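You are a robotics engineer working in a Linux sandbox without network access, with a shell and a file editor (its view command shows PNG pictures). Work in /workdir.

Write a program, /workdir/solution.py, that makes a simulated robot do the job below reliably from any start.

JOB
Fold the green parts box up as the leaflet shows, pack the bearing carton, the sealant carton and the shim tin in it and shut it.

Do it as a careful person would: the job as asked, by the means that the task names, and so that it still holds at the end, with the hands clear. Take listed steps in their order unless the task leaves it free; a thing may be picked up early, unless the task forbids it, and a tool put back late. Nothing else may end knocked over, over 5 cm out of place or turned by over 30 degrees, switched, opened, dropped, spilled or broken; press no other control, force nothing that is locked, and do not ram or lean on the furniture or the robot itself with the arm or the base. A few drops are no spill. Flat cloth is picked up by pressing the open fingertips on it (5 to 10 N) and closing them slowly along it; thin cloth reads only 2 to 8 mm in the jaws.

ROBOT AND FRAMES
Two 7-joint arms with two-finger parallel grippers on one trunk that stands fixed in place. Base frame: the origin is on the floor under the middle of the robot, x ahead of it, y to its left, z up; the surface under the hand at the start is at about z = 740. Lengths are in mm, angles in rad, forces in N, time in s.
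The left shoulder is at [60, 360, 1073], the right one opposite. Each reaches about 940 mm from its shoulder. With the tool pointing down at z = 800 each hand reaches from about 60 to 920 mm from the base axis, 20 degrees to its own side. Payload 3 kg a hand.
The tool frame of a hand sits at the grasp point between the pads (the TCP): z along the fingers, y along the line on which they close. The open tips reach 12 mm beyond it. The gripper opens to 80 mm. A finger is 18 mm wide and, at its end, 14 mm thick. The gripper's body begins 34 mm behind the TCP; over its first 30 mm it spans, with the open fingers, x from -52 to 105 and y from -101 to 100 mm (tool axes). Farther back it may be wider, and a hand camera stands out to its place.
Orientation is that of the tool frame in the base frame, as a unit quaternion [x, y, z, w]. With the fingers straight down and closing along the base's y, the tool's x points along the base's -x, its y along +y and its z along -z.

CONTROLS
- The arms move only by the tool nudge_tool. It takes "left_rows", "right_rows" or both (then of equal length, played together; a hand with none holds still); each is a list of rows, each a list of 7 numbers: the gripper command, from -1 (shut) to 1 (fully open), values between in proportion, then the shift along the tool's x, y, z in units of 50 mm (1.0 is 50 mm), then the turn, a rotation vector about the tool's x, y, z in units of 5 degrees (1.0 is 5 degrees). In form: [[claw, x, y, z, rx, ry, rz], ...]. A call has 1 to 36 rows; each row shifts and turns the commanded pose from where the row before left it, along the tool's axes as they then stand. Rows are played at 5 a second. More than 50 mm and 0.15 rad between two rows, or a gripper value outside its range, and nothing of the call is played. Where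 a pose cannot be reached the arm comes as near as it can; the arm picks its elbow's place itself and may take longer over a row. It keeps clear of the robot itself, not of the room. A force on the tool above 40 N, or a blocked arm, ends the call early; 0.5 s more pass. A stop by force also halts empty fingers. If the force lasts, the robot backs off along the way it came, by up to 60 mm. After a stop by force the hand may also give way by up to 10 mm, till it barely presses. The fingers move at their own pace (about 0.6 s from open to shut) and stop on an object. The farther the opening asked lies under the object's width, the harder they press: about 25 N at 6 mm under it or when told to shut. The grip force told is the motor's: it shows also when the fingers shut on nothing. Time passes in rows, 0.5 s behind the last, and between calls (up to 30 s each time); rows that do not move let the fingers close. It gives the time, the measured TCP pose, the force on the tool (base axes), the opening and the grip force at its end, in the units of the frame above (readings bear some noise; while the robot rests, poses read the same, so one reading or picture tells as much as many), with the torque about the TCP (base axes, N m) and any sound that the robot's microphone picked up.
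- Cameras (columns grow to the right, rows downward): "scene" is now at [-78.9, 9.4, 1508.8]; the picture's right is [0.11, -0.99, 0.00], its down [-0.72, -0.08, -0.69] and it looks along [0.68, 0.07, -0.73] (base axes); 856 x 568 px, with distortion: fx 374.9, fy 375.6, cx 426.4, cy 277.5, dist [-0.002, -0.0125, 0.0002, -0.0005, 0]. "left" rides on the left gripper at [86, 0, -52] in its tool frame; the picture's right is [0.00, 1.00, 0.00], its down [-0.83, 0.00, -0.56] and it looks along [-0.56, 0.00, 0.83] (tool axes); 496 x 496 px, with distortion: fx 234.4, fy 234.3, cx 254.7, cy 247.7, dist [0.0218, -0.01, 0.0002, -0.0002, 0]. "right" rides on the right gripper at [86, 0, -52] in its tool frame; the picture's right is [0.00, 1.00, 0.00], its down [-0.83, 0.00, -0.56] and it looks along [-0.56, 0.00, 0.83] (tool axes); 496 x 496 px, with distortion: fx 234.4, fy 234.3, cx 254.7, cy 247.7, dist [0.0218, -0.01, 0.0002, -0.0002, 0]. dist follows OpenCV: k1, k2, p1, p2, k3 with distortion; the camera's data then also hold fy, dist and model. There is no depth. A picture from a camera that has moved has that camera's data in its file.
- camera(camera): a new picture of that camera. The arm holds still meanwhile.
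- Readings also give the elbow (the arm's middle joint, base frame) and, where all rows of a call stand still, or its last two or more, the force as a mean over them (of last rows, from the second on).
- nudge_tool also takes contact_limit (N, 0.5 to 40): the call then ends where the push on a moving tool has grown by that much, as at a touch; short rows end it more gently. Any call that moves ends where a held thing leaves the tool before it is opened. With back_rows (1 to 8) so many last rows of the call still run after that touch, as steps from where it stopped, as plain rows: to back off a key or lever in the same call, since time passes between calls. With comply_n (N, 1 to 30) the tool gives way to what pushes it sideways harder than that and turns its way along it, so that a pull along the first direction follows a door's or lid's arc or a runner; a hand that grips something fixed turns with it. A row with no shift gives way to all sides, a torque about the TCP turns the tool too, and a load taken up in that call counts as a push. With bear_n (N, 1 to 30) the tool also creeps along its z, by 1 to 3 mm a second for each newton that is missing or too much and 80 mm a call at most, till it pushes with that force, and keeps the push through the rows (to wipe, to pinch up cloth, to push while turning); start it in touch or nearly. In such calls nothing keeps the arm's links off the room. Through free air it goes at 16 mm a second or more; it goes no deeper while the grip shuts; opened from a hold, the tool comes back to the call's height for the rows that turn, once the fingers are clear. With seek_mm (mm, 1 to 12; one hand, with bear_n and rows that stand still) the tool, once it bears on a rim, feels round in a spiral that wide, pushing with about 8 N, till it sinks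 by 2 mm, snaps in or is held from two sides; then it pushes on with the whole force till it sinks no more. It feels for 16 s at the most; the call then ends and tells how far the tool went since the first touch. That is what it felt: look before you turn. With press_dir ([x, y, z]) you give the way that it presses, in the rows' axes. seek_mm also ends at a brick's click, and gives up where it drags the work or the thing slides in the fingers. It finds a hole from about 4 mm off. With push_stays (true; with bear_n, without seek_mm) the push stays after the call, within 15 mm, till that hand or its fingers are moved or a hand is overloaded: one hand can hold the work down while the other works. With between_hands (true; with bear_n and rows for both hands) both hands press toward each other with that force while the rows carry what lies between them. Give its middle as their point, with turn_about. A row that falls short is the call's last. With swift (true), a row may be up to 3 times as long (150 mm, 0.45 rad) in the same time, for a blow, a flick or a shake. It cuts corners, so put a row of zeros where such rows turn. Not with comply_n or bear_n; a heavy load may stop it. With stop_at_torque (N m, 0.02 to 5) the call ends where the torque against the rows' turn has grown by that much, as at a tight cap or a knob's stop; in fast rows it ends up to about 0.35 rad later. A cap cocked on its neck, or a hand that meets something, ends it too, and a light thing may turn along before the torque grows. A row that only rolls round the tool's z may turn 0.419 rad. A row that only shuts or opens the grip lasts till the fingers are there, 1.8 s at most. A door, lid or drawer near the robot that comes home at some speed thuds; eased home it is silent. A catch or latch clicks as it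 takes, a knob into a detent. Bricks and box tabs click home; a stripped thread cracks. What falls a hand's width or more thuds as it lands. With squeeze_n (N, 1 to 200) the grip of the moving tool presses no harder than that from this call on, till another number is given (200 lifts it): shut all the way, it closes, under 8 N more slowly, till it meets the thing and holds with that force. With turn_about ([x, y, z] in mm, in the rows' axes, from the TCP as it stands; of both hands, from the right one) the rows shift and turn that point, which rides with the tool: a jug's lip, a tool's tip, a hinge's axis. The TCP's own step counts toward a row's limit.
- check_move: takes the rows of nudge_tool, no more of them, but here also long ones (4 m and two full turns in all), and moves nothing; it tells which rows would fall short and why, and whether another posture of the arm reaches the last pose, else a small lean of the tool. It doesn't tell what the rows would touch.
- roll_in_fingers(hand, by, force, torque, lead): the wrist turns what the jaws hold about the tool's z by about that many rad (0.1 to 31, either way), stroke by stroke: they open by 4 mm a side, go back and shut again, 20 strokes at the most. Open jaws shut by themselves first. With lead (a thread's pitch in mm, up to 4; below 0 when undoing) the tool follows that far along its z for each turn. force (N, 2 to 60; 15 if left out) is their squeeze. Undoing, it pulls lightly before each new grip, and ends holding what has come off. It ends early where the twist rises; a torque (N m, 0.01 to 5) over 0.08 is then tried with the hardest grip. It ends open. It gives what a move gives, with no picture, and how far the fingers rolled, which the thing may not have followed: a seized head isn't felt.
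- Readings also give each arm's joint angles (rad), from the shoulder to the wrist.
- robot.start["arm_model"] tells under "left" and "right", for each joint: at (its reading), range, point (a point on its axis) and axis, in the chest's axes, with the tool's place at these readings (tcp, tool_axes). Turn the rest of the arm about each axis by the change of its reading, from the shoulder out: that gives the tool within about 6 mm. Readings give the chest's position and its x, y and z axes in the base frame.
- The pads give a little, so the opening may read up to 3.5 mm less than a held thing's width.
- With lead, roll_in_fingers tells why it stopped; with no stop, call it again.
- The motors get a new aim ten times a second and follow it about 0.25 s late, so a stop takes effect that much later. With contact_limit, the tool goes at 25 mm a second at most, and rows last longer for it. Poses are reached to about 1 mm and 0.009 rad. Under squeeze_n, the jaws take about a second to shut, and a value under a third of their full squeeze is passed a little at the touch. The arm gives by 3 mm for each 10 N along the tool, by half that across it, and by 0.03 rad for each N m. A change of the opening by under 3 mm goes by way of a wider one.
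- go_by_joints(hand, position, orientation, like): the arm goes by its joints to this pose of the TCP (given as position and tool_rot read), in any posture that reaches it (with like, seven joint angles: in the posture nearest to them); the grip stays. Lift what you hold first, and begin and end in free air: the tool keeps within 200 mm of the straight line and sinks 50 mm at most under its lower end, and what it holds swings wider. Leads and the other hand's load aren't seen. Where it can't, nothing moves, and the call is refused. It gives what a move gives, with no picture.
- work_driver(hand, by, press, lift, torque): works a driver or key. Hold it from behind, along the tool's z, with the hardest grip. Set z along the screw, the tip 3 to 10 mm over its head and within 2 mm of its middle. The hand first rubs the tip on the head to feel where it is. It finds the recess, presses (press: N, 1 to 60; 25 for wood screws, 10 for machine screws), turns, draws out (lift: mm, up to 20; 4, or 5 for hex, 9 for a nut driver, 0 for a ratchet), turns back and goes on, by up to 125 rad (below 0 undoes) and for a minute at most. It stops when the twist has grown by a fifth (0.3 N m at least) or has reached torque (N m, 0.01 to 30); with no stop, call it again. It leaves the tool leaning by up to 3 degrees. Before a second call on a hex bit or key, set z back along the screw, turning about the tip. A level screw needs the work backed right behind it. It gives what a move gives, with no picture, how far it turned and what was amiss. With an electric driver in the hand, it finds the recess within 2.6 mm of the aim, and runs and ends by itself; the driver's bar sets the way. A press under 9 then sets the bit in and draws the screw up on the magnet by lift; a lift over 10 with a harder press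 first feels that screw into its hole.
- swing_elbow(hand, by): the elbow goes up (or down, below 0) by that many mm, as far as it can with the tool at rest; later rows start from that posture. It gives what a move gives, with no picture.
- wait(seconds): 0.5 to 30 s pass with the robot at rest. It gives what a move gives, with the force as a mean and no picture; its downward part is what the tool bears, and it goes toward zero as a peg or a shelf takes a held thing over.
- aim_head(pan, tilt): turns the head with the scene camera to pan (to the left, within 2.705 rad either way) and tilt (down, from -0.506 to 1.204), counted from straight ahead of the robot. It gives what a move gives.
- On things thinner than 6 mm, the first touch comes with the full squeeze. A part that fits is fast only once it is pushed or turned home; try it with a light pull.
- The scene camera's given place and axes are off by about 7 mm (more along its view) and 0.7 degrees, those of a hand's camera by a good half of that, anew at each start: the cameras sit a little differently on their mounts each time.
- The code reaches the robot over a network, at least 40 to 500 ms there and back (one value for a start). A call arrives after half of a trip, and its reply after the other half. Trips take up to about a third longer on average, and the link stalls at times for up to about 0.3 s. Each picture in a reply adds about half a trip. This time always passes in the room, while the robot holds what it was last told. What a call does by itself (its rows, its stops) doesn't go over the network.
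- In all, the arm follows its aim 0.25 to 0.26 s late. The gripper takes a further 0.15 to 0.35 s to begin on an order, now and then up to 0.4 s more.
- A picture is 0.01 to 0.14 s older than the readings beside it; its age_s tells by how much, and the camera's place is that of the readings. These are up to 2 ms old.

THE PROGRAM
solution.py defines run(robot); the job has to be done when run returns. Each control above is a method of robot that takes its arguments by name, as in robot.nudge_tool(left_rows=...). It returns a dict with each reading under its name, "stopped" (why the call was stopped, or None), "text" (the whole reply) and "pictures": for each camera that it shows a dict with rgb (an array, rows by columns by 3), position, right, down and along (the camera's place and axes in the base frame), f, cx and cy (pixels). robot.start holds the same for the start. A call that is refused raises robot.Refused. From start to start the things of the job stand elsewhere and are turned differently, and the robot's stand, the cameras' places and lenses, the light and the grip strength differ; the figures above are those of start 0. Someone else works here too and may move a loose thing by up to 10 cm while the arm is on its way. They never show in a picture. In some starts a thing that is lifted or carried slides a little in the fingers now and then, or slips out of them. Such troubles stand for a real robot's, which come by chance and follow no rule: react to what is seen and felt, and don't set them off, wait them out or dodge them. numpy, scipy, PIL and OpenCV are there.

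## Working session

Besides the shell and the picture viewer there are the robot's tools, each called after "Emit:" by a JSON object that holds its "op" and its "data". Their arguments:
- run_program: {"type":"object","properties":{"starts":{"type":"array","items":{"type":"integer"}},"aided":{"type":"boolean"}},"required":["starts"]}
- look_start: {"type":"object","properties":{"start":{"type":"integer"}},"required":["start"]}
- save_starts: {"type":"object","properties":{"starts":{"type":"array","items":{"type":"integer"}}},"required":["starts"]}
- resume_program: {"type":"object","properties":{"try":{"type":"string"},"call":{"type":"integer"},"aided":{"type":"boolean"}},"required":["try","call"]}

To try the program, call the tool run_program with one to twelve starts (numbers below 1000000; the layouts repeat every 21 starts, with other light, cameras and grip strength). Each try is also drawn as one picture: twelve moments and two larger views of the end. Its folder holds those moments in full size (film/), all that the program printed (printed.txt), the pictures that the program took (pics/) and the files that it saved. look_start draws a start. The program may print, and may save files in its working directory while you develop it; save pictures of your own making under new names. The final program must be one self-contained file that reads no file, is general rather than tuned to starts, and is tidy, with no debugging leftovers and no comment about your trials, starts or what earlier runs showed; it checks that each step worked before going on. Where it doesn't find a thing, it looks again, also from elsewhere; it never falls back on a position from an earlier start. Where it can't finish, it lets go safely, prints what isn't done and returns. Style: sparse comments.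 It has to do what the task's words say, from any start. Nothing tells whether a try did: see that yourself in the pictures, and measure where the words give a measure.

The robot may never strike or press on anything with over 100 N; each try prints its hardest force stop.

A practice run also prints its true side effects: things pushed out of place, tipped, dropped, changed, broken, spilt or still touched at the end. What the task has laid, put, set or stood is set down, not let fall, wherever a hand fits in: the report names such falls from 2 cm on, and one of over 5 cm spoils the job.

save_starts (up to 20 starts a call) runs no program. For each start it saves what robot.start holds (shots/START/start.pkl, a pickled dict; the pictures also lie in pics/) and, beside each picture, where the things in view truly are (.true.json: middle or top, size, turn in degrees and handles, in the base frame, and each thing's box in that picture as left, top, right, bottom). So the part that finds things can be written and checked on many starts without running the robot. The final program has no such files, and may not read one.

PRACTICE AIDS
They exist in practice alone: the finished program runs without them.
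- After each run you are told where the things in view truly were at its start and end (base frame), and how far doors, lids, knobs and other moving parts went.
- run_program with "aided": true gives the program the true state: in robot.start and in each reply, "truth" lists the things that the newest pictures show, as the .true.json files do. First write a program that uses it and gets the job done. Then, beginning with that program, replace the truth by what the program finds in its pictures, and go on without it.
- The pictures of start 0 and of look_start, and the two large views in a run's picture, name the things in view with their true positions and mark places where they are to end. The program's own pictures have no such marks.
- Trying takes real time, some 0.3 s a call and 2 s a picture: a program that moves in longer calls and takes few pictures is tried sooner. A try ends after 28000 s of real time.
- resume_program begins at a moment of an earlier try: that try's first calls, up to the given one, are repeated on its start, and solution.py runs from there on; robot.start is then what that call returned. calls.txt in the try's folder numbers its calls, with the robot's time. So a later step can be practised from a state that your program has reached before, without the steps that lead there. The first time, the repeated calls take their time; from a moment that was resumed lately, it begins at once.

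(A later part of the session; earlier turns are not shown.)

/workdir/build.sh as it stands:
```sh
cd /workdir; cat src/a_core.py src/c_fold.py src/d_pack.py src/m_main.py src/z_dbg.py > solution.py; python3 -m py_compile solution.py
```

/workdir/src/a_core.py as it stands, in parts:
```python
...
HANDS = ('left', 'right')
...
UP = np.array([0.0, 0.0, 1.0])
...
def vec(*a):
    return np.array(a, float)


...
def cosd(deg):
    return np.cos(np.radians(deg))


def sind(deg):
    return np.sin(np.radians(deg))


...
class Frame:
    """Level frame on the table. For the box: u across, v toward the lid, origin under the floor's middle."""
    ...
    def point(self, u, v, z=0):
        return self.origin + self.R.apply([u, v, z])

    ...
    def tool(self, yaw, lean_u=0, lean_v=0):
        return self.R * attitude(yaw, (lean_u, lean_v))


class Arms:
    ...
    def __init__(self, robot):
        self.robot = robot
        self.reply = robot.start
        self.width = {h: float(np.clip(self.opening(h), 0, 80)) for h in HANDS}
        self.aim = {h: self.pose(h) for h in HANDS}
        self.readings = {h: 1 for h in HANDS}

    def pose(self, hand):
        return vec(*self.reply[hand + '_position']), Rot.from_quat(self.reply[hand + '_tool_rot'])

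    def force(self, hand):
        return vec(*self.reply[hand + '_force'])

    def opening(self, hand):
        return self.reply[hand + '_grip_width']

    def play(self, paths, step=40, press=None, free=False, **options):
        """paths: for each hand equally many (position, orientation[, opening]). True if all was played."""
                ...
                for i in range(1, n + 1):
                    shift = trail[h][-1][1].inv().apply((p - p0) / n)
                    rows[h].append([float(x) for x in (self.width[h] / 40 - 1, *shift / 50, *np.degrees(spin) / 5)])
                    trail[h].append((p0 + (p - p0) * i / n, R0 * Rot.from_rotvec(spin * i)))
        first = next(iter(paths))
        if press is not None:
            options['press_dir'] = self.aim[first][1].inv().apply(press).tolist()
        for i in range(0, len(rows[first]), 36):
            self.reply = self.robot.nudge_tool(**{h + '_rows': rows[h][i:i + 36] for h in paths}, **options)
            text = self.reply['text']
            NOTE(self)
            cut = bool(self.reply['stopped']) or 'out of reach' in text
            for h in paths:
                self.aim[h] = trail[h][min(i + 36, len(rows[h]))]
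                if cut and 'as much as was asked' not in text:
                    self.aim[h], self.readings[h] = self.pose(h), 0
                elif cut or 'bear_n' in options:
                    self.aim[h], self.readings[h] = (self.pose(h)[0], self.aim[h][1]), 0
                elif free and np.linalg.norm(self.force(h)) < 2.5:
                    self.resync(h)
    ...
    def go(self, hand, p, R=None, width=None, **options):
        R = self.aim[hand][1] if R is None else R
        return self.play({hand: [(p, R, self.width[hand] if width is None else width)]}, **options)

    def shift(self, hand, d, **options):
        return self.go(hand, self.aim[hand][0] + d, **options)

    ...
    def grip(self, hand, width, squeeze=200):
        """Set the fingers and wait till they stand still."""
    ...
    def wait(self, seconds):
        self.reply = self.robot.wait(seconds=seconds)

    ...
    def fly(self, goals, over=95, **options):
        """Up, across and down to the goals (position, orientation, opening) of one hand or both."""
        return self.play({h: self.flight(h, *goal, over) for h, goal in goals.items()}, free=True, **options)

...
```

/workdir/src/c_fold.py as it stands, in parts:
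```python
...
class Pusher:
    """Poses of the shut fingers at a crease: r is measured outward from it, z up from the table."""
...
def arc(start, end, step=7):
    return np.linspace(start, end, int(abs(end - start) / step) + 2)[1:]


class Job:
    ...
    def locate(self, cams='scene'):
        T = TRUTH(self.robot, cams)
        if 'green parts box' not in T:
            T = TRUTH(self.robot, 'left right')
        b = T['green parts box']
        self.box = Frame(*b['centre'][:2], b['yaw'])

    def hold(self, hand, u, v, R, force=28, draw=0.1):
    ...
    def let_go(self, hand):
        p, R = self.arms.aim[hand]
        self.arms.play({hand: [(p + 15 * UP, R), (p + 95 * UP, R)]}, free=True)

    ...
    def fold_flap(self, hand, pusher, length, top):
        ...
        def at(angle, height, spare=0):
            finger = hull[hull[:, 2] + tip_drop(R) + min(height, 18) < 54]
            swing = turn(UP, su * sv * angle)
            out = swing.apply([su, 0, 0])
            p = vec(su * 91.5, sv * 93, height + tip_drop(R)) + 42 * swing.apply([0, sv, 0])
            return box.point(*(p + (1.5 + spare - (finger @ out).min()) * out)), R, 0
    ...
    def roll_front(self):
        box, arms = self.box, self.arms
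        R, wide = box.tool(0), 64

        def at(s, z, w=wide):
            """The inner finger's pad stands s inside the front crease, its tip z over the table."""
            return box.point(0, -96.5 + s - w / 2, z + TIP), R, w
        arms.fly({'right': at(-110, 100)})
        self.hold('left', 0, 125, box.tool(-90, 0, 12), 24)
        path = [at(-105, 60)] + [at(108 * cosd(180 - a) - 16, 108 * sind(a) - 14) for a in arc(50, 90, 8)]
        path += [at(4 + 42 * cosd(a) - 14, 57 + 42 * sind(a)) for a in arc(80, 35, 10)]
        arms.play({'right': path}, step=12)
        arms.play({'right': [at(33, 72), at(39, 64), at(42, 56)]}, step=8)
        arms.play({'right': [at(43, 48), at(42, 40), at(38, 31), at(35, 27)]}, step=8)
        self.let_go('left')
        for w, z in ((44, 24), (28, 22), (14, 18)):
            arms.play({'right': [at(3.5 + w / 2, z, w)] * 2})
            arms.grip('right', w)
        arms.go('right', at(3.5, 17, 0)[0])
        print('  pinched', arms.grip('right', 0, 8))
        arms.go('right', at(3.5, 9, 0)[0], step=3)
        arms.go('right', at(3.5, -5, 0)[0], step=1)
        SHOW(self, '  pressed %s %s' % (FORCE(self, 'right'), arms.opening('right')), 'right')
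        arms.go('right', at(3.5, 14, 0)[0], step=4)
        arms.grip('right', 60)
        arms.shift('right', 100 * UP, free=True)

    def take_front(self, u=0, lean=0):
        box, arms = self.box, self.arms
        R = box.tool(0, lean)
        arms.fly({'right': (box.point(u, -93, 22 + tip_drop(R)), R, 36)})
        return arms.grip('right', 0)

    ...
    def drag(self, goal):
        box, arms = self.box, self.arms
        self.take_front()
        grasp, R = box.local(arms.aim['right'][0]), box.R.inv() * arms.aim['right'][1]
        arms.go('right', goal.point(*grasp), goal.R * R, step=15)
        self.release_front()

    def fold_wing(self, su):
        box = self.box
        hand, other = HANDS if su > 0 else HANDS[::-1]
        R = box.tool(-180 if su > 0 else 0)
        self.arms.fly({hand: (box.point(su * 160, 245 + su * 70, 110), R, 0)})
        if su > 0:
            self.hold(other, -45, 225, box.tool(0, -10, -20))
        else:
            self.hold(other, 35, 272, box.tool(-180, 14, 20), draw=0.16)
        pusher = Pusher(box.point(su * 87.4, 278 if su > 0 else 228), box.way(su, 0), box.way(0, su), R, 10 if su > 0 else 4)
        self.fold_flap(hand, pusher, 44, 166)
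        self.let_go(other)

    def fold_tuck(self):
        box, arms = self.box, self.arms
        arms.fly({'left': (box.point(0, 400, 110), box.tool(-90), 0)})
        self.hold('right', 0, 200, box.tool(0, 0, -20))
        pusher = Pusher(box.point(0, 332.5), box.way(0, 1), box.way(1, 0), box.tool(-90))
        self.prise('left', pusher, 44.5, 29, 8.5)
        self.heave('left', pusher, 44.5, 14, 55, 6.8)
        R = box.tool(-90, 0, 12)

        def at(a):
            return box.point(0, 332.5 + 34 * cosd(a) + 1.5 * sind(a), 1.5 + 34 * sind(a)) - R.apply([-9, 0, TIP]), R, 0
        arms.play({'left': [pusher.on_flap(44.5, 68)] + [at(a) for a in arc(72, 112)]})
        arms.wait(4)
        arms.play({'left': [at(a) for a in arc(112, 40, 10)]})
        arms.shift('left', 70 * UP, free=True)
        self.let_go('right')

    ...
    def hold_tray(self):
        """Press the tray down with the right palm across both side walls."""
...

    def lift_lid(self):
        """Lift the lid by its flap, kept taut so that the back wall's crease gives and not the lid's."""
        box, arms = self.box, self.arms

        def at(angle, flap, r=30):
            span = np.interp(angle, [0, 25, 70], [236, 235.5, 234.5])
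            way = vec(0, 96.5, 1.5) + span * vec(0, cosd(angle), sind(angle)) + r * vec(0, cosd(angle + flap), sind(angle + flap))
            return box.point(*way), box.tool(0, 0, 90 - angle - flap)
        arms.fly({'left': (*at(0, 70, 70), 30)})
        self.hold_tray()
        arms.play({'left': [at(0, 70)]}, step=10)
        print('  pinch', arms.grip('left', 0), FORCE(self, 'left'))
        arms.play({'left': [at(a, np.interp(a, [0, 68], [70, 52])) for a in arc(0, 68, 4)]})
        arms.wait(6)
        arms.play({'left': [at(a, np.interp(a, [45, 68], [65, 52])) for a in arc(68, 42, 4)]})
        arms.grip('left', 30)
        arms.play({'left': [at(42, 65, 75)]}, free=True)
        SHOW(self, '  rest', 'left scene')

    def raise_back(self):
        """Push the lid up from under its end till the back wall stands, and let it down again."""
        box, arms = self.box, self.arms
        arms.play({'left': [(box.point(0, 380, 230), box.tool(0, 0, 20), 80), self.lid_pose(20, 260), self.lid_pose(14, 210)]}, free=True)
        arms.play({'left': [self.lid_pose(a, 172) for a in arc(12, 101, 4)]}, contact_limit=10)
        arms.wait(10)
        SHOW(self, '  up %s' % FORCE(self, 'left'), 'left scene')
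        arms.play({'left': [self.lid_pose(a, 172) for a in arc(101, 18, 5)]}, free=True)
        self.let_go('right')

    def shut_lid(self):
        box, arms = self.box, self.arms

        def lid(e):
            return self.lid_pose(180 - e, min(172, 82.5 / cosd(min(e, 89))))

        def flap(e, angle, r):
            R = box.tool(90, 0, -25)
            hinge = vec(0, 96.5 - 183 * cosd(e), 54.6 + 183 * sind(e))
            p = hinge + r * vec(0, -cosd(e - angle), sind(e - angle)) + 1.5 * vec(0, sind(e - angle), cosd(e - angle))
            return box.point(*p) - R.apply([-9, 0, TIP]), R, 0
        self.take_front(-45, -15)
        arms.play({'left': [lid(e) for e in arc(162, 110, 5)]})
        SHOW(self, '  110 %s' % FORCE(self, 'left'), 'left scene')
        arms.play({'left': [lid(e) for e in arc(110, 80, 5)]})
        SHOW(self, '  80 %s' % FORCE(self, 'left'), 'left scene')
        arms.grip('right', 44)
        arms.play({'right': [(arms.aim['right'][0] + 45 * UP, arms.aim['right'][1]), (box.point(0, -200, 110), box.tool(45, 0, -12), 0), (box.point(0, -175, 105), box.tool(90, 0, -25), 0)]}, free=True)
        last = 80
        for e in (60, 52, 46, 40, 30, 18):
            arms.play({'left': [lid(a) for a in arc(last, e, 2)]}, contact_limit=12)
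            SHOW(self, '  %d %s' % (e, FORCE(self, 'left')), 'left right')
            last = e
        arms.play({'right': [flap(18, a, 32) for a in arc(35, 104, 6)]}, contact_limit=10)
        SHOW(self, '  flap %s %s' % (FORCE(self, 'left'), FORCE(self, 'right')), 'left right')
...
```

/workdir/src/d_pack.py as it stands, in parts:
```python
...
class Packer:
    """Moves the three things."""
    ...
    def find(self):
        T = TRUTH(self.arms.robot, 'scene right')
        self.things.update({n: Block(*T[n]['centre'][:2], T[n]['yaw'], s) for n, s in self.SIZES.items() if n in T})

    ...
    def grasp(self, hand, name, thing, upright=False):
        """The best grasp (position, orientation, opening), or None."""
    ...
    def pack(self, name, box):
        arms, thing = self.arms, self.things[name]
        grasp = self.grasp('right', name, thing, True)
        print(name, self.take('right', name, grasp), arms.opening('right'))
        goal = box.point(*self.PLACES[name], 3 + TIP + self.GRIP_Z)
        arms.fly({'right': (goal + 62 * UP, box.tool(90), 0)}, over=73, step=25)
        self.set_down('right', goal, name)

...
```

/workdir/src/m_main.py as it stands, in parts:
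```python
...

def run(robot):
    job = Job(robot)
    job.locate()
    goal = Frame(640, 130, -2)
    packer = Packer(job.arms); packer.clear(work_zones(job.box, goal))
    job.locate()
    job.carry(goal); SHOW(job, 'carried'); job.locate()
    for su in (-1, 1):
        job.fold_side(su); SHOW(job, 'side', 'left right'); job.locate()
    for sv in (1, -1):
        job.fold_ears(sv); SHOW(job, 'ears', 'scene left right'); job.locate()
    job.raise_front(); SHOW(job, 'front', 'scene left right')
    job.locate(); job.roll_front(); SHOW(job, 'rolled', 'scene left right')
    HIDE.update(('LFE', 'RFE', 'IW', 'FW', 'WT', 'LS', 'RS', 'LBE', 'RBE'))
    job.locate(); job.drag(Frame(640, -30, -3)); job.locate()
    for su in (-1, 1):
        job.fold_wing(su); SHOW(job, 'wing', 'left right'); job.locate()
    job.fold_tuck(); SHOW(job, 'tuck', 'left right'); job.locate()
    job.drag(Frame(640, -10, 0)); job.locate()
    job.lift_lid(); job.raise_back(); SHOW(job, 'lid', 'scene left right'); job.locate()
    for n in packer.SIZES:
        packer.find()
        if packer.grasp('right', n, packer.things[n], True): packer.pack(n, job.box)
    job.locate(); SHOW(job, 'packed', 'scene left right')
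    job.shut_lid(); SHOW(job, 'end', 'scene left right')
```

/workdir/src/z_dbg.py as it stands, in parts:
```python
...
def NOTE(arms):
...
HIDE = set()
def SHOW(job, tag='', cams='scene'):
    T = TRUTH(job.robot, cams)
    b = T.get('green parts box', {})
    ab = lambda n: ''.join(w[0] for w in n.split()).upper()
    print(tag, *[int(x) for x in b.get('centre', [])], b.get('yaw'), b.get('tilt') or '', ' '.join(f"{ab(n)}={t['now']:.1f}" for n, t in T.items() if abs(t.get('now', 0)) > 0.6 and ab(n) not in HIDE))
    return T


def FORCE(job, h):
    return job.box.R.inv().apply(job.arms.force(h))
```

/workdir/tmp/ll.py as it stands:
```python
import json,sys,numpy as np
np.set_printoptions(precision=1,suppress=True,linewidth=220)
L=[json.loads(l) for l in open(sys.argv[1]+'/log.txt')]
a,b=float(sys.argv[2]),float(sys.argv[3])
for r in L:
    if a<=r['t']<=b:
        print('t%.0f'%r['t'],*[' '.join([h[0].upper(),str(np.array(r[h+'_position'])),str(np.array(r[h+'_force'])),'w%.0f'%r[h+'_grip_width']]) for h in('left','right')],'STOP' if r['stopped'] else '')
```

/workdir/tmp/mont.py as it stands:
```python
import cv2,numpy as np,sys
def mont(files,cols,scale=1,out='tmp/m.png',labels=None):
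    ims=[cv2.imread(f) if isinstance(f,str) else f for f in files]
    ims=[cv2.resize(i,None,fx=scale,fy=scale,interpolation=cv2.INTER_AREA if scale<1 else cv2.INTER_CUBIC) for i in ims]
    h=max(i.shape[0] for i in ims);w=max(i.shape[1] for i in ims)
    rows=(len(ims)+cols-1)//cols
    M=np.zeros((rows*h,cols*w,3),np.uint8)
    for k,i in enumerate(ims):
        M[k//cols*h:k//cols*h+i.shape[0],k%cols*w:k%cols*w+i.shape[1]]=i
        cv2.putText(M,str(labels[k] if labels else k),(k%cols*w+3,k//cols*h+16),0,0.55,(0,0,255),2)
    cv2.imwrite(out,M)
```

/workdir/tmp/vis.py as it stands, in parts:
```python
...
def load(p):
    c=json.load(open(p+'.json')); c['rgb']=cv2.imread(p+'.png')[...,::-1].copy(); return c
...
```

```bash
cd /workdir; python3 - <<'E'
import re
s=open('src/a_core.py').read()
s=s.replace("""        self.readings = {h: 1 for h in HANDS}
""","""        self.readings = {h: 1 for h in HANDS}
        self.clicks = 0

    def note(self, reply):
        self.reply = reply
        self.clicks += (reply.get('heard') or '').count('click')
        NOTE(self)
""",1)
s=s.replace("""            self.reply = self.robot.nudge_tool(**{h + '_rows': rows[h][i:i + 36] for h in paths}, **options)
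            text = self.reply['text']
            NOTE(self)
""","""            self.note(self.robot.nudge_tool(**{h + '_rows': rows[h][i:i + 36] for h in paths}, **options))
            text = self.reply['text']
""")
s=s.replace("self.reply = self.robot.wait(seconds=seconds)","self.note(self.robot.wait(seconds=seconds))")
s+='''
    def lean_on(self, hand, force):
        """Press down harder, to about this force. The arm gives outward under load, so it is drawn in as well."""
        f = self.force(hand)
        self.shift(hand, np.append(f[:2] / 5, min(f[2] - force, 0) / 2.1), step=1)
'''
open('src/a_core.py','w').write(s)

s=open('src/c_fold.py').read()
a=s.index("        arms.go('right', at(3.5, -5, 0)[0], step=1)")
b=s.index("    def take_front")
s=s[:a]+'''        self.press_front()

    def press_front(self):
        arms = self.arms
        start, clicks = arms.aim['right'][0], arms.clicks
        for force in (20, 29, 33, 35.5, 35.5, 35.5):
            arms.lean_on('right', force)
            arms.wait(0.5 if force < 25 else 3)
            SHOW(self, '  pressed %s %s %d' % (FORCE(self, 'right'), arms.opening('right'), arms.clicks), 'right')
            if arms.clicks >= clicks + 2 and force > 35:
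                break
        arms.go('right', start + 5 * UP, step=4)
        arms.grip('right', 60)
        arms.shift('right', 100 * UP, free=True)

    def part(self):
        box = self.box
        self.arms.fly({'left': (box.point(0, 400, 150), box.tool(-90), 0), 'right': (box.point(0, -100, 150), box.tool(45), 0)})

'''+s[b:]
a=s.index("    def fold_wing")
b=s.index("    def fold_tuck")
s=s[:a]+'''    def fold_wing(self, su, top=158):
        box = self.box
        R = box.tool(-180 if su > 0 else 0)
        self.arms.fly({'left': (box.point(su * 160, 330, 110), R, 0)})
        if su > 0:
            self.hold('right', -45, 235, box.tool(0, -10, -20))
        else:
            self.hold('right', 35, 235, box.tool(180, 3, -22))
        pusher = Pusher(box.point(su * 87.4, 275), box.way(su, 0), box.way(0, 1), R, 10)
        self.fold_flap('left', pusher, 44, top)
        self.let_go('right')

'''+s[b:]
a=s.index("    def lift_lid")
b=s.index("    def shut_lid")
s=s[:a]+'''    def raise_back(self):
        """Lift the lid by its flap, kept taut so that the back wall's crease gives and not the lid's."""
        box, arms = self.box, self.arms

        def pinch(angle, flap, r=30, behind=0):
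            span = np.interp(angle, [0, 25, 70], [236, 235.5, 234.5])
            way = vec(0, 96.5, 1.5) + span * vec(0, cosd(angle), sind(angle)) + r * vec(0, cosd(angle + flap), sind(angle + flap))
            R = box.tool(0, 0, 90 - angle - flap)
            return box.point(*way) - R.apply([0, behind, 0]), R

        def prop(angle, lean=0):
            """The farther pad of the open hand stands behind the lid's end."""
            wall, R = min(angle - 9, 90), box.tool(0, 0, lean)
            end = box.point(0, 98 + 53.1 * cosd(wall) + 183 * cosd(angle), 1.5 + 53.1 * sind(wall) + 183 * sind(angle))
            return end - R.apply([0, 38, np.interp(angle, [35, 70], [6, 1])]), R, 76
        arms.fly({'left': (*pinch(0, 70, 70), 30)})
        self.hold_tray()
        arms.play({'left': [pinch(0, 70)]}, step=10)
        print('  pinch', arms.grip('left', 0), FORCE(self, 'left'))
        arms.play({'left': [pinch(a, np.interp(a, [0, 56], [70, 58])) for a in arc(0, 56, 4)]})
        arms.grip('left', 20)
        arms.play({'left': [(*pinch(56, 58, 24, w / 2 - 1.5), w) for w in (34, 48, 62, 76, 76, 76)]})
        SHOW(self, '  open %s' % FORCE(self, 'left'), 'left scene')
        arms.play({'left': [prop(60, -20), prop(62, 0)]}, step=8)
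        SHOW(self, '  prop %s' % FORCE(self, 'left'), 'left scene')
        arms.play({'left': [prop(a, np.interp(a, [62, 100], [0, 15])) for a in arc(62, 104, 4)]}, contact_limit=10)
        arms.wait(10)
        SHOW(self, '  up %s' % FORCE(self, 'left'), 'left scene')
        arms.play({'left': [prop(a, np.interp(a, [62, 100], [0, 15])) for a in arc(104, 45, 3)]}, free=True)
        SHOW(self, '  down %s' % FORCE(self, 'left'), 'left scene')
        arms.play({'left': [(arms.aim['left'][0] + box.way(0, 30, -12), arms.aim['left'][1]), (box.point(0, 330, 250), box.tool(0))]}, step=10, free=True)
        self.let_go('right')

'''+s[b:]
open('src/c_fold.py','w').write(s)

s=open('src/m_main.py').read()
open('src/m_full.txt','w').write(s)
a=s.index("def run(robot)")
s=s[:a]+'''def run(robot):
    job = Job(robot); job.arms.width['right'] = 0; job.arms.width['left'] = 0
    packer = Packer(job.arms)
    job.locate('right')
    job.press_front(); SHOW(job, 'rolled', 'scene left right')
    HIDE.update(('LFE', 'RFE', 'IW', 'FW', 'LS', 'RS', 'LBE', 'RBE'))
    job.locate(); job.drag(Frame(640, -35, -3)); job.locate()
    for su in (-1, 1):
        job.part(); job.fold_wing(su); SHOW(job, 'wing', 'left right'); job.locate()
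    job.part(); job.fold_tuck(); SHOW(job, 'tuck', 'left right'); job.locate()
    job.drag(Frame(640, -10, 0)); job.locate()
    job.raise_back(); SHOW(job, 'lid', 'scene left right'); job.locate()
    for n in packer.SIZES:
        packer.find()
        if packer.grasp('right', n, packer.things[n], True): packer.pack(n, job.box)
    job.locate(); SHOW(job, 'packed', 'scene left right')
'''
open('src/m_main.py','w').write(s)
E
sh build.sh
```

```text
(no output)
```

Emit:
{"op": "resume_program", "data": {"try": "034_start10", "call": 148, "aided": true}}

```text
start 10: the program ran to its end; ended at 723 s after 166 calls; force stops 0; side effects: none; picture: runs/035_start10/film.png
truly, at the start (base frame, mm): green parts box middle [645.0, 199.0, 741.0], turned -2.0 degrees; bearing carton middle [709.0, -209.0, 749.0], turned -118.0 degrees; green parts box inside top [645.0, 200.0, 743.0], turned -2.0 degrees; sealant carton middle [870.0, -15.0, 750.0], turned 166.0 degrees; shim tin middle [820.0, -253.0, 749.0], turned -165.0 degrees; green parts box left side middle [527.0, 203.0, 741.0], turned to -0.0 degrees (shut 90.0, open 0.0); green parts box left back ear middle [532.0, 325.0, 741.0], turned to 0.0 degrees (shut 90.0, open 0.0); green parts box left front ear middle [523.0, 81.0, 741.0], turned to -0.0 degrees (shut 90.0, open 0.0); green parts box back wall middle [650.0, 322.0, 741.0], turned to -0.0 degrees (shut 90.0, open 0.0); green parts box front wall middle [641.0, 76.0, 741.0], turned to -0.0 degrees (shut 90.0, open 0.0); green parts box left lid wing middle [546.0, 447.0, 741.0], turned to 0.0 degrees (shut 90.0, open 0.0); green parts box wall top middle [640.0, 46.0, 741.0], turned to -0.0 degrees (shut 90.0, open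 0.0); green parts box inner wall middle [639.0, 16.0, 741.0], turned to -0.0 degrees (shut 90.0, open 0.0); green parts box lid middle [654.0, 440.0, 741.0], turned to 0.0 degrees (shut 90.0, open 0.0); green parts box right side middle [763.0, 195.0, 741.0], turned to 0.0 degrees (shut 90.0, open 0.0); green parts box right back ear middle [768.0, 317.0, 741.0], turned to 0.0 degrees (shut 90.0, open 0.0)
truly, at the end (base frame, mm): green parts box middle [580.0, 60.0, 741.0], turned -23.0 degrees; bearing carton middle [709.0, -220.0, 749.0], turned -110.0 degrees; green parts box inside top [580.0, 61.0, 743.0], turned -23.0 degrees; sealant carton middle [605.0, 36.0, 753.0], turned -115.0 degrees; shim tin middle [820.0, -252.0, 749.0], turned -165.0 degrees; green parts box right front ear middle [601.0, -53.0, 770.0], turned to 85.1 degrees (shut 90.0, open 0.0); green parts box inner wall middle [527.0, -63.0, 787.0], turned to 52.2 degrees (shut 90.0, open 0.0); green parts box wall top middle [522.0, -76.0, 762.0], turned to 53.1 degrees (shut 90.0, open 0.0); green parts box front wall middle [532.0, -52.0, 750.0], turned to 19.3 degrees (shut 90.0, open 0.0); green parts box right side middle [666.0, 23.0, 768.0], turned to 85.9 degrees (shut 90.0, open 0.0); green parts box left front ear middle [481.0, -3.0, 772.0], turned to 83.3 degrees (shut 90.0, open 0.0); green parts box right back ear middle [676.0, 123.0, 770.0], turned to 85.0 degrees (shut 90.0, open 0.0); green parts box left side middle [492.0, 97.0, 768.0], turned to 81.9 degrees (shut 90.0, open 0.0); green parts box right lid wing middle [756.0, 251.0, 762.0], turned to 90.5 degrees (shut 90.0, open 0.0); green parts box lid middle [675.0, 282.0, 741.0], turned to -0.0 degrees (shut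 90.0, open 0.0); green parts box left back ear middle [557.0, 177.0, 772.0], turned to 79.3 degrees (shut 90.0, open 0.0)
truly, parts that move: green parts box left side turns from 90 (shut) to 0 (open) degrees: -0 at the start, -0 to 148.1 on the way, 81.9 at the end; green parts box left back ear turns from 90 (shut) to 0 (open) degrees: 0 at the start, -33.6 to 138.7 on the way, 79.3 at the end; green parts box left front ear turns from 90 (shut) to 0 (open) degrees: -0 at the start, -29.5 to 143.2 on the way, 83.3 at the end; green parts box back wall turns from 90 (shut) to 0 (open) degrees: -0 at the start, -1.2 to 1.3 on the way, 0 at the end; green parts box front wall turns from 90 (shut) to 0 (open) degrees: -0 at the start, -0 to 90.8 on the way, 19.3 at the end; green parts box left lid wing turns from 90 (shut) to 0 (open) degrees: 0 at the start, -0.1 to 1.6 on the way, 1.3 at the end; green parts box wall top turns from 90 (shut) to 0 (open) degrees: -0 at the start, -0.4 to 93.8 on the way, 53.1 at the end; green parts box inner wall turns from 90 (shut) to 0 (open) degrees: -0 at the start, -0 to 89.5 on the way, 52.2 at the end
LBE=79.8 RBE=85.4 RS=89.0 LS=89.4
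  pressed [-1.5 -0.4 33.8] 19.0 0 641 127 741 5.0  IW=88.0 FW=88.9 WT=79.8 RFE=89.5 LFE=89.5 LBE=79.8 RBE=85.4 RS=89.0 LS=89.4
  pressed [ 1.3  0.8 36.6] 19.0 0 641 127 741 5.0  IW=87.8 FW=88.9 WT=80.0 RFE=89.5 LFE=89.5 LBE=79.8 RBE=85.4 RS=89.0 LS=89.4
rolled 638 132 742 5.0  IW=52.1 WT=53.2 LBE=79.7 RBE=85.4 FW=51.2 RFE=85.5 LFE=85.8 RS=87.7 LS=88.1
  ! right hand out of reach, approached as far as the arm can: row 17 (row 17: the arm is stretched; short by 10.0 mm and 0.07 rad)
  ! right hand out of reach, approached as far as the arm can: row 3 (row 3: the arm is stretched; short by 7.0 mm and 0.017 rad)
  ! right hand out of reach, approached as far as the arm can: row 1 (row 1: the arm is stretched; short by 32.0 mm and 0.105 rad)
  hold [ 0.5  0.5 -0.2]
  prise [ 0.3 -0.2 -0.1] [79.  -7.2  2.2]
  heave [ 0.5 -0.8  0.3] [56.2  1.5 -0.4] 657 19 742 -9.0  
  top [ 0.3  0.1 -0.7] 657 19 742 -9.0  
wing 657 19 742 -9.0  
  hold [-5.6 -5.5 30. ]
  prise [ 5.7  0.7 -3.2] [ 5.3  1.7 -0.4]
  heave [ 4.9  0.7 -2.1] [ 8.  -0.1 -0.8] 662 21 742 -8.0  RLW=43.8 LLW=1.5
  top [ 0.  -1.9  3.3] 665 21 742 -7.0  RLW=152.4 LLW=1.4
wing 664 19 742 -7.0  RLW=90.7 LLW=1.4
  ! right hand out of reach, approached as far as the arm can: row 12 (row 12: the arm is stretched; short by 40.0 mm and 0.0 rad)
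  ! right hand out of reach, approached as far as the arm can: row 5 (row 5: the arm is stretched; short by 4.0 mm and 0.0 rad)
  ! right hand out of reach, approached as far as the arm can: row 1 (row 1: the arm is stretched; short by 30.0 mm and 0.0 rad)
  hold [-0.6  0.5 -0.5]
  prise [  7.1  10.4 -11.7] [ -6.3 -64.7  -4.1]
  heave [ 8.2 10.2 -6.8] [  0.  -41.3  -2.9] 654 -50 744 -7.0 1 RLW=90.6 LLW=1.4 BW=0.9
tuck 654 -50 744 -7.0 1 RLW=90.6 LLW=1.4 BW=0.9
  palm [ 1.6 -2.6 22.1] [ 7.2 -0.5 -9. ]
  pinch 0.1 [ 0.2  0.4 -0.3]
  open [-0.9 -1.4  0.1] 651 -56 741 -5.0  RLW=90.6 LLW=1.4
  prop [ 0.3 -0.1 -0.5] 651 -56 741 -5.0  RLW=90.6 LLW=1.4
  up [-0.7 -0.4  0.8] 651 -56 741 -5.0  RLW=90.6 LLW=1.3
  down [-0.2 -0.2  0.2] 651 -56 741 -5.0  RLW=90.5 LLW=1.3
lid 650 -55 742 -5.0  RLW=90.5
sealant carton True 31.2
  down True [ 0.4  1.  -0.8] [-0.6 -1.2  0.1]
bearing carton False 78.1
  down False [-0.2  2.9 -1.1] [-0.1  0.2  0.4]
shim tin True 52.0
  ! stopped in row 7 (right hand): the held thing left the tool; the commanded pose is now the measured one
  down True [ 0.3 -1.  -0.9] [ 0.5 -1.3  2.2]
packed 580 60 741 -23.0  RLW=90.5 WT=53.1
```

```bash
cd /workdir; head -8 runs/035_start10/printed.txt | cut -c1-170; python3 tmp/ll.py runs/035_start10 0 385 | head -14; sed -n '146,150p' runs/035_start10/calls.txt
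```

```text
  pressed [ 2.2  1.3 10.3] 18.6 0 641 127 741 5.0  IW=89.5 FW=88.9 WT=78.8 RFE=89.5 LFE=89.5 LBE=79.8 RBE=85.4 RS=89.0 LS=89.5
  pressed [-2.2 -1.5 28.3] 18.7 0 641 127 741 5.0  IW=89.2 FW=88.9 WT=79.1 RFE=89.5 LFE=89.5 LBE=79.8 RBE=85.4 RS=89.0 LS=89.5
  pressed [-5.6 -4.3 32. ] 19.1 0 641 127 741 5.0  IW=88.7 FW=88.9 WT=79.4 RFE=89.5 LFE=89.5 LBE=79.8 RBE=85.4 RS=89.0 LS=89.5
  pressed [-3.1 -1.  31.6] 19.1 0 641 127 741 5.0  IW=88.4 FW=88.9 WT=79.6 RFE=89.5 LFE=89.5 LBE=79.8 RBE=85.4 RS=89.0 LS=89.4
  pressed [-1.5 -0.4 33.8] 19.0 0 641 127 741 5.0  IW=88.0 FW=88.9 WT=79.8 RFE=89.5 LFE=89.5 LBE=79.8 RBE=85.4 RS=89.0 LS=89.4
  pressed [ 1.3  0.8 36.6] 19.0 0 641 127 741 5.0  IW=87.8 FW=88.9 WT=80.0 RFE=89.5 LFE=89.5 LBE=79.8 RBE=85.4 RS=89.0 LS=89.4
rolled 638 132 742 5.0  IW=52.1 WT=53.2 LBE=79.7 RBE=85.4 FW=51.2 RFE=85.5 LFE=85.8 RS=87.7 LS=88.1
  ! right hand out of reach, approached as far as the arm can: row 17 (row 17: the arm is stretched; short by 10.0 mm and 0.07 rad)
t361 L [623.9 254.2 837.3] [-1.  -0.3  0.1] w0 R [650.6  38.2 763.1] [ 0.9  1.8 10.6] w19 
t362 L [623.9 254.2 837.3] [ 1.4 -0.1  0.3] w0 R [650.6  38.2 763.1] [ 2.1  1.5 10.3] w19 
t365 L [623.5 254.2 837.6] [-0.4  0.1  0.6] w0 R [650.7  38.3 762.9] [-4.5 -2.4 28.5] w19 
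t369 L [623.5 254.2 837.6] [-0.5  0.1  0.7] w0 R [650.9  38.4 762.9] [-2.1 -1.7 28.3] w19 
t371 L [623.4 254.1 837.7] [0.6 0.5 0.5] w0 R [651.   38.4 762.9] [-6.9 -6.5 32.4] w19 
t375 L [623.5 254.1 837.7] [ 0.2 -0.5  0.1] w0 R [651.2  38.9 763.1] [-5.2 -4.8 32. ] w19 
t377 L [623.5 254.2 837.7] [ 0.4  0.1 -0.2] w0 R [651.3  38.9 763.1] [-1.9 -0.7 33.6] w19 
t381 L [623.5 254.2 837.6] [-0.6 -0.2 -0.1] w0 R [651.4  39.  763. ] [-3.  -1.3 31.6] w19 
t382 L [623.4 254.2 837.7] [0.7 0.3 0.4] w0 R [651.4  39.  763. ] [-1.1 -0.9 36.2] w19 
146 354.9 s nudge_tool
147 356.4 s nudge_tool
148 357.8 s nudge_tool
149 358.2 s camera
150 360.8 s nudge_tool
```

```bash
cd /workdir; ls runs/034_start10/pics | grep png | tr '\n' ' ' | cut -c1-1500; python3 - <<'E'
import sys; sys.path.insert(0,'tmp')
from mont import mont
import glob
fs=[sorted(glob.glob(f'shots/{i}/pics/*scene.png'))[0] for i in (0,3,5,8,12,18)]
mont(fs,2,0.9)
E
```

```text
000_left.png 000_right.png 000_scene.png 001_scene.png 002_scene.png 003_right.png 009_scene.png 010_right.png 023_scene.png 024_right.png 025_scene.png 034_scene.png 035_scene.png 051_right.png 055_right.png 060_left.png 061_right.png 062_scene.png 078_left.png 082_left.png 086_left.png 087_right.png 088_scene.png 098_left.png 105_left.png 108_scene.png 109_left.png 110_right.png 111_scene.png 121_right.png 127_right.png 130_scene.png 131_left.png 132_right.png 133_scene.png 147_right.png 149_right.png 150_scene.png 153_scene.png 154_left.png 155_right.png 156_scene.png 178_right.png 182_scene.png 183_left.png 184_right.png 185_scene.png 192_scene.png 205_right.png 209_right.png 213_left.png 214_right.png 215_scene.png 228_left.png 231_left.png 236_left.png 237_right.png 238_scene.png 251_left.png 257_left.png 258_right.png 259_scene.png 266_scene.png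 280_left.png 281_scene.png 285_left.png 286_scene.png 289_scene.png 290_left.png 291_right.png 292_scene.png 293_scene.png 294_right.png 304_scene.png 305_right.png 315_scene.png 316_right.png 326_scene.png 327_scene.png 328_left.png 329_right.png 334_left.png 335_scene.png 337_left.png 338_scene.png 342_left.png 343_right.png 345_left.png 346_right.png 348_left.png 349_right.png 351_left.png 352_right.png 354_left.png 355_right.png 357_left.png 358_right.png 360_left.png 361_right.png 363_left.png 364_right.png 366_left.png 367_right.png 370_left.png 371_right.png 374_left.png 375_right.png 376_scene.png 378_scene.png 379_left
```

View /workdir/tmp/m.png

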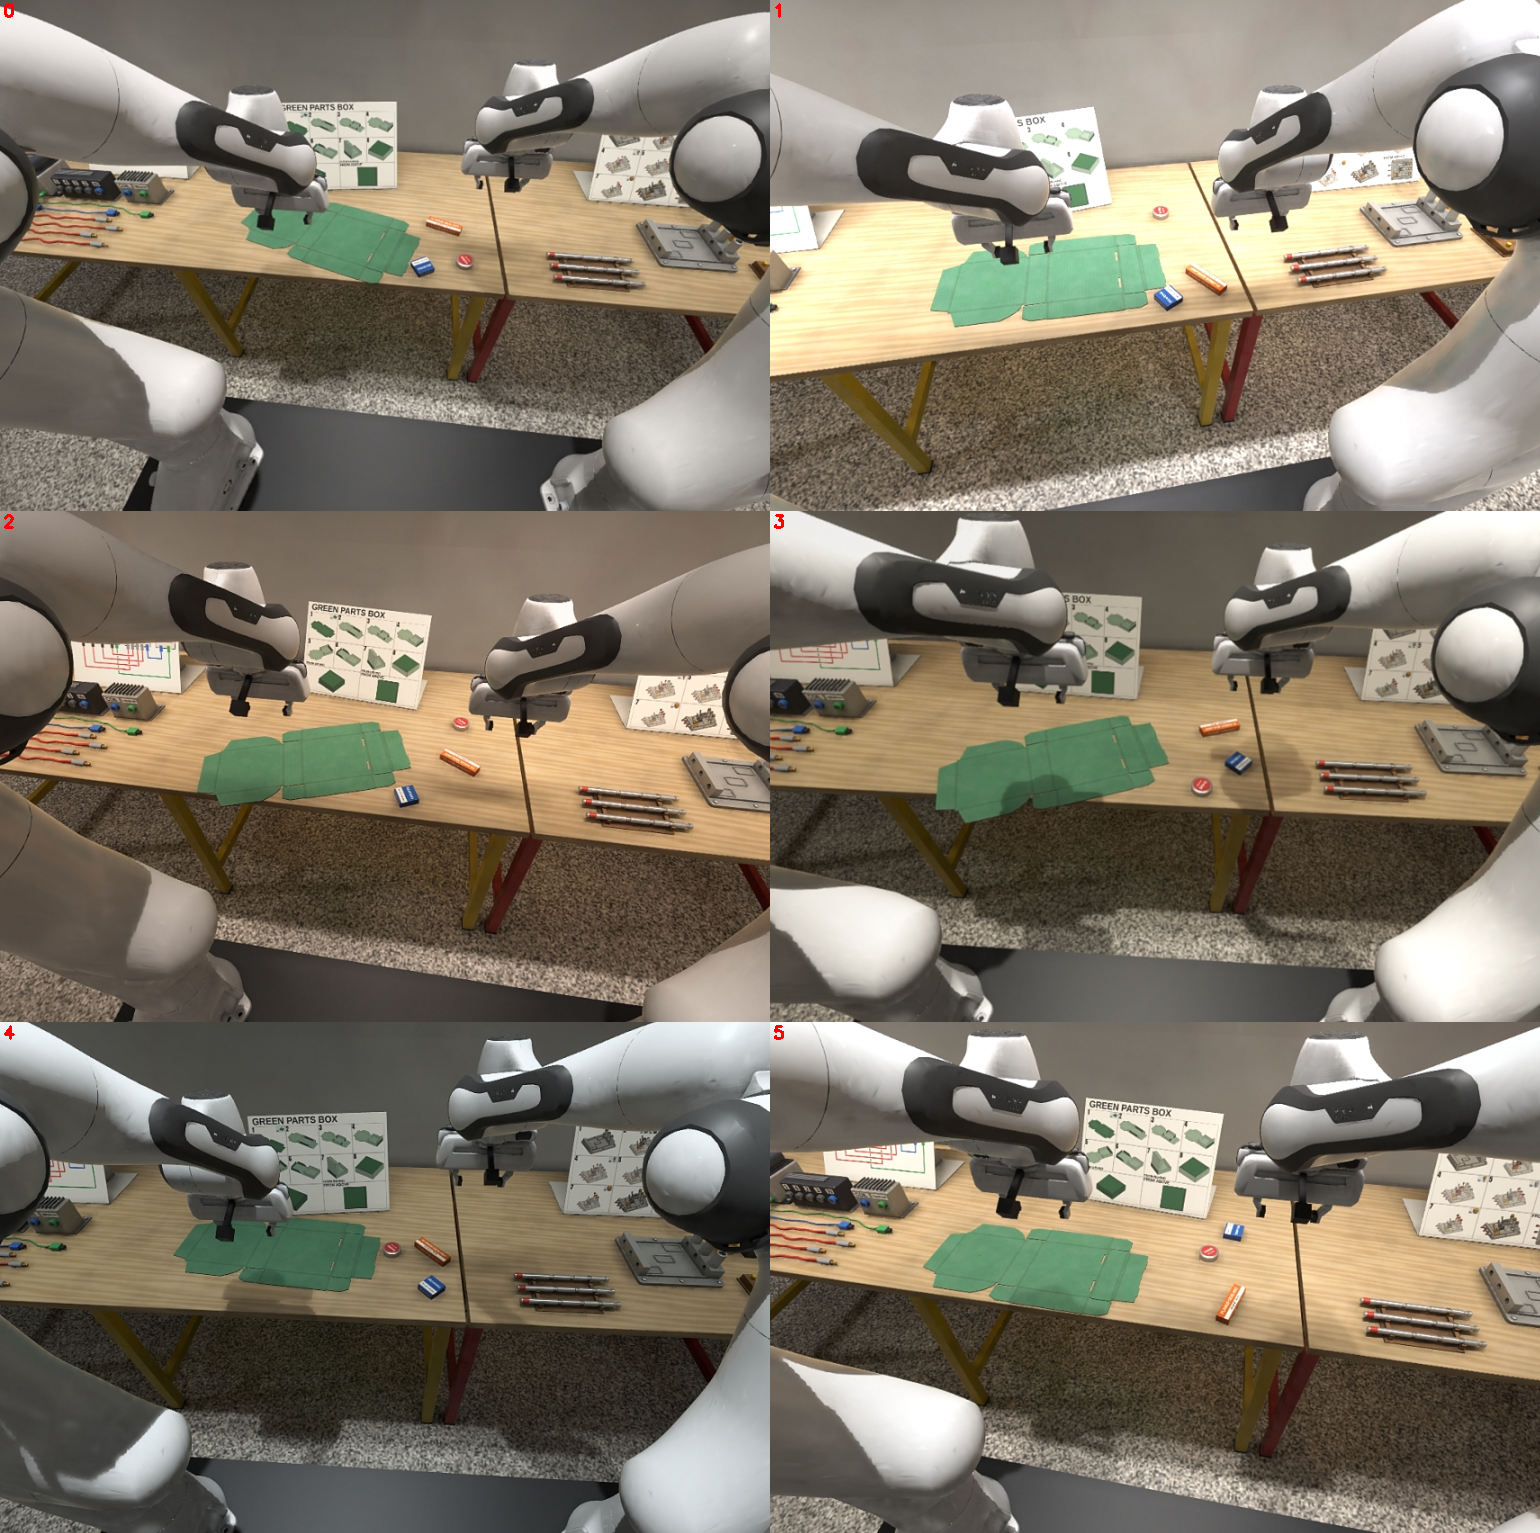

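```bash
cd /workdir; python3 - <<'E'
import sys; sys.path.insert(0,'tmp')
from mont import mont
p='runs/034_start10/pics/'
fs=[p+x+'.png' for x in ('000_left','060_left','109_left','110_right','154_left','155_right','257_left','328_left','329_right')]
mont(fs,3,0.85)
E
cat runs/034_start10/pics/109_left.json | head -c 900; cat tmp/vis.py | head -60
```

```text
{"position": [480.6, 272.4, 894.4], "right": [-0.0461, 0.9383, -0.3429], "down": [0.8171, 0.2329, 0.5274], "along": [0.5747, -0.2559, -0.7774], "f": 234.4, "cx": 254.7, "cy": 247.7, "fy": 234.3, "dist": [0.0218, -0.01, 0.0002, -0.0002, 0], "model": "radial", "age_s": 0.02}import cv2,json,numpy as np
def load(p):
    c=json.load(open(p+'.json')); c['rgb']=cv2.imread(p+'.png')[...,::-1].copy(); return c
def proj(c,P):
    d=P-np.array(c['position']); z=d@c['along']; x=d@c['right']/z; y=d@c['down']/z
    k1,k2,p1,p2,_=c['dist']; r=x*x+y*y; s=1+k1*r+k2*r*r
    return (c['f']*(x*s+2*p1*x*y+p2*(r+2*x*x))+c['cx']).astype(np.float32),(c['fy']*(y*s+p1*(r+2*y*y)+2*p2*x*y)+c['cy']).astype(np.float32)
```

View /workdir/tmp/m.png

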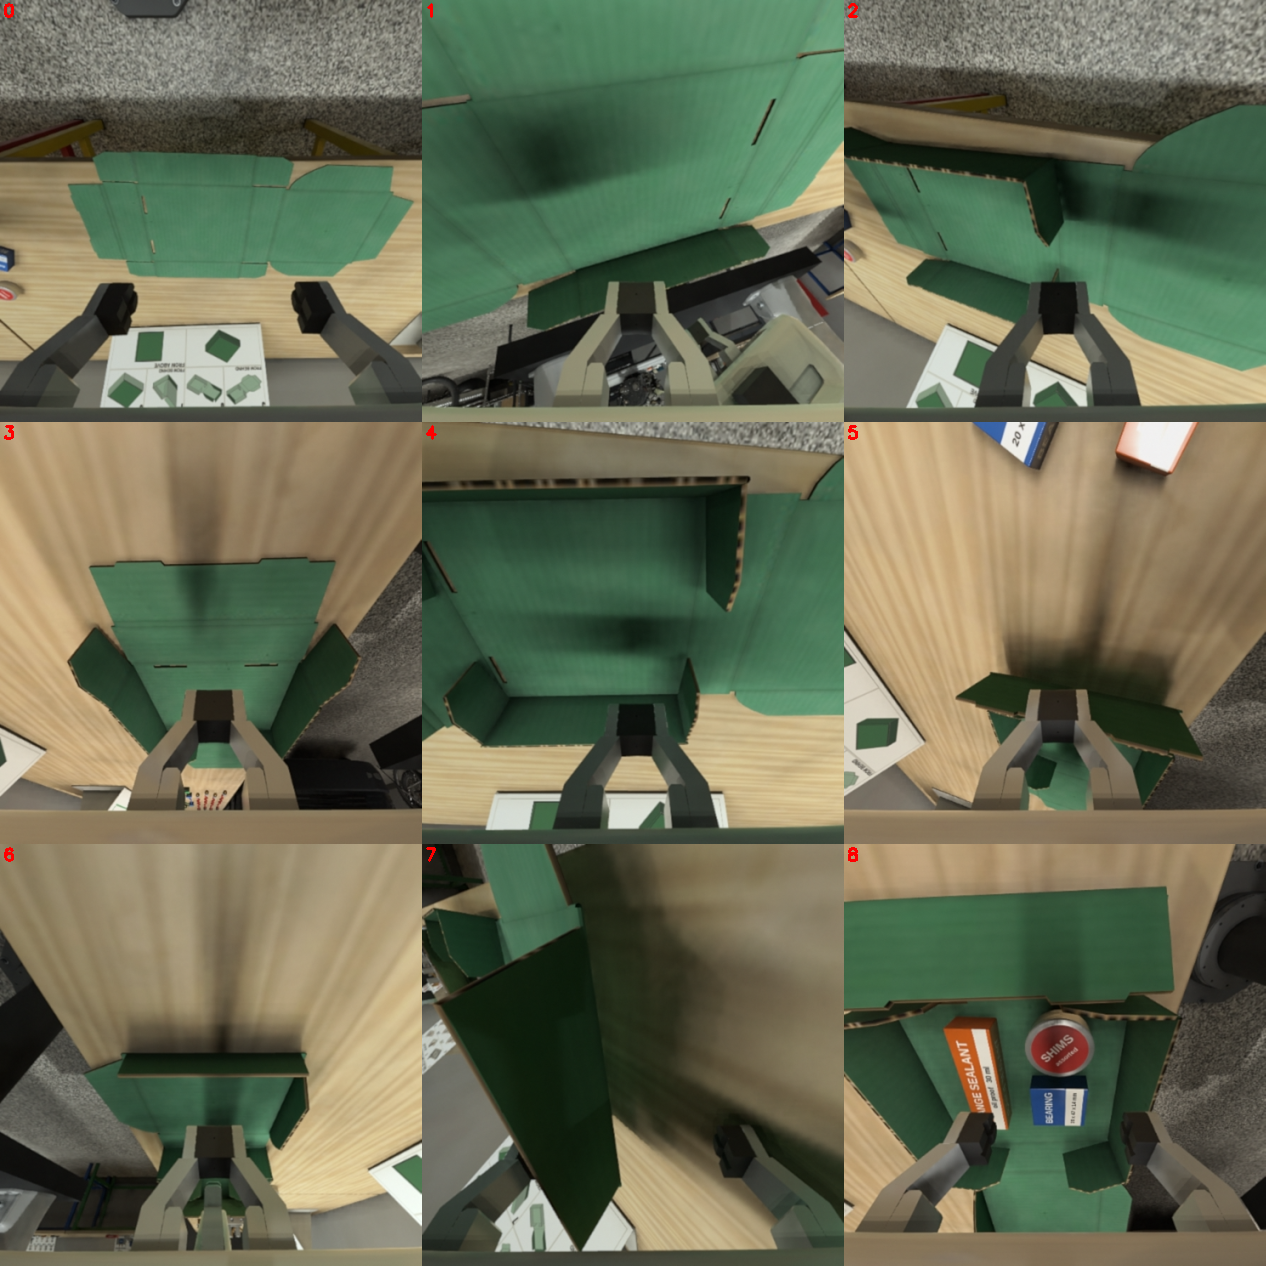

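```bash
cd /workdir
python3 - <<'E'
import json,glob,pickle
for i in range(20):
    T={}
    for f in glob.glob(f'shots/{i}/pics/*.true.json'):
        d=json.load(open(f))
        d=d if isinstance(d,list) else d.get('things',d)
        for t in d: T[t['name']]=t
    if i==0: print([ (k,v.get('size')) for k,v in T.items()]); print(T['green parts box'])
    print(i,*[(n[:4],[int(x) for x in T[n]['centre']],int(T[n]['yaw'])) for n in('green parts box','bearing carton','sealant carton','shim tin') if n in T])
E
```

```text
[('green parts box', [183.0, 193.0, 3.0]), ('bearing carton', [52.0, 52.0, 19.0]), ('green parts box inside', [156.0, 156.0]), ('sealant carton', [115.0, 32.0, 21.0]), ('shim tin', [53.0, 53.0, 19.0]), ('green parts box left side', None), ('green parts box left back ear', None), ('green parts box left front ear', None), ('green parts box inner wall', None), ('green parts box back wall', None), ('green parts box left lid wing', None), ('green parts box wall top', None), ('green parts box front wall', None), ('green parts box right front ear', None), ('green parts box lid', None), ('selector rail', [250.0, 14.0, 14.0])]
{'name': 'green parts box', 'centre': [683.0, 203.0, 741.0], 'size': [183.0, 193.0, 3.0], 'yaw': -16.0, 'tilt': 0, 'foot_top_z': [740.0, 743.0], 'box': [144, 226, 270, 324]}
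0 ('gree', [683, 203, 741], -16) ('bear', [581, -30, 749], 120) ('seal', [765, -95, 750], -109) ('shim', [614, -155, 749], 31)
1 ('gree', [653, 104, 741], -15) ('bear', [791, -126, 749], -171) ('seal', [621, -254, 750], -156) ('shim', [682, -146, 749], -31)
2 ('gree', [682, 163, 741], 4) ('bear', [619, -213, 749], -179) ('seal', [574, -72, 750], 82) ('shim', [826, -283, 749], -15)
3 ('gree', [713, 41, 741], -1) ('bear', [582, -162, 749], 28) ('seal', [629, -271, 750], 36) ('shim', [930, -207, 749], -5)
4 ('gree', [718, 161, 741], -8) ('bear', [707, -130, 749], 48) ('seal', [818, -137, 750], 145) ('shim', [815, -269, 749], 160)
5 ('gree', [704, 273, 741], 19) ('bear', [578, 50, 749], -155) ('seal', [726, -88, 750], 59) ('shim', [903, -90, 749], -134)
6 ('gree', [707, 368, 741], 6) ('bear', [634, 63, 749], -98) ('seal', [850, 75, 750], 167) ('shim', [755, -35, 749], 65)
7 ('gree', [677, 252, 741], -18) ('bear', [627, 6, 749], -129) ('seal', [759, -120, 750], 41) ('shim', [715, 4, 749], 60)
8 ('gree', [662, 212, 741], 20) ('bear', [658, -197, 749], -42) ('seal', [797, -155, 750], 109) ('shim', [569, -96, 749], 148)
9 ('gree', [657, 243, 741], 10) ('bear', [821, -80, 749], -153) ('seal', [632, -89, 750], -68) ('shim', [729, -87, 749], -113)
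10 ('gree', [645, 199, 741], -2) ('bear', [709, -209, 749], -118) ('seal', [870, -15, 750], 166) ('shim', [820, -253, 749], -165)
11 ('gree', [731, 233, 741], 7) ('bear', [734, -72, 749], 59) ('seal', [570, -160, 750], 88) ('shim', [642, -54, 749], -46)
12 ('gree', [747, 283, 741], -5) ('bear', [616, -78, 749], -137) ('seal', [755, -84, 750], -136) ('shim', [756, 32, 749], 44)
13 ('gree', [700, 177, 741], 13) ('bear', [737, -258, 749], 177) ('seal', [842, -138, 750], 157) ('shim', [639, -94, 749], -170)
14 ('gree', [720, 140, 741], -7) ('bear', [663, -193, 749], -168) ('seal', [536, -19, 750], -93) ('shim', [793, -182, 749], -152)
15 ('gree', [719, 216, 741], -2) ('bear', [764, -140, 749], 80) ('seal', [882, -72, 750], 161) ('shim', [661, -195, 749], -94)
16 ('gree', [672, 168, 741], 15) ('bear', [735, -124, 749], -14) ('seal', [585, -222, 750], 135) ('shim', [887, -165, 749], 84)
17 ('gree', [721, 313, 741], 0) ('bear', [710, -45, 749], -135) ('seal', [862, -66, 750], 38) ('shim', [759, 72, 749], -58)
18 ('gree', [662, 396, 741], -1) ('bear', [882, -38, 749], 172) ('seal', [604, -45, 750], -19) ('shim', [777, 24, 749], -44)
19 ('gree', [690, 216, 741], 23) ('bear', [620, -81, 749], 28) ('seal', [735, -230, 750], -63) ('shim', [775, -49, 749], -76)
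```

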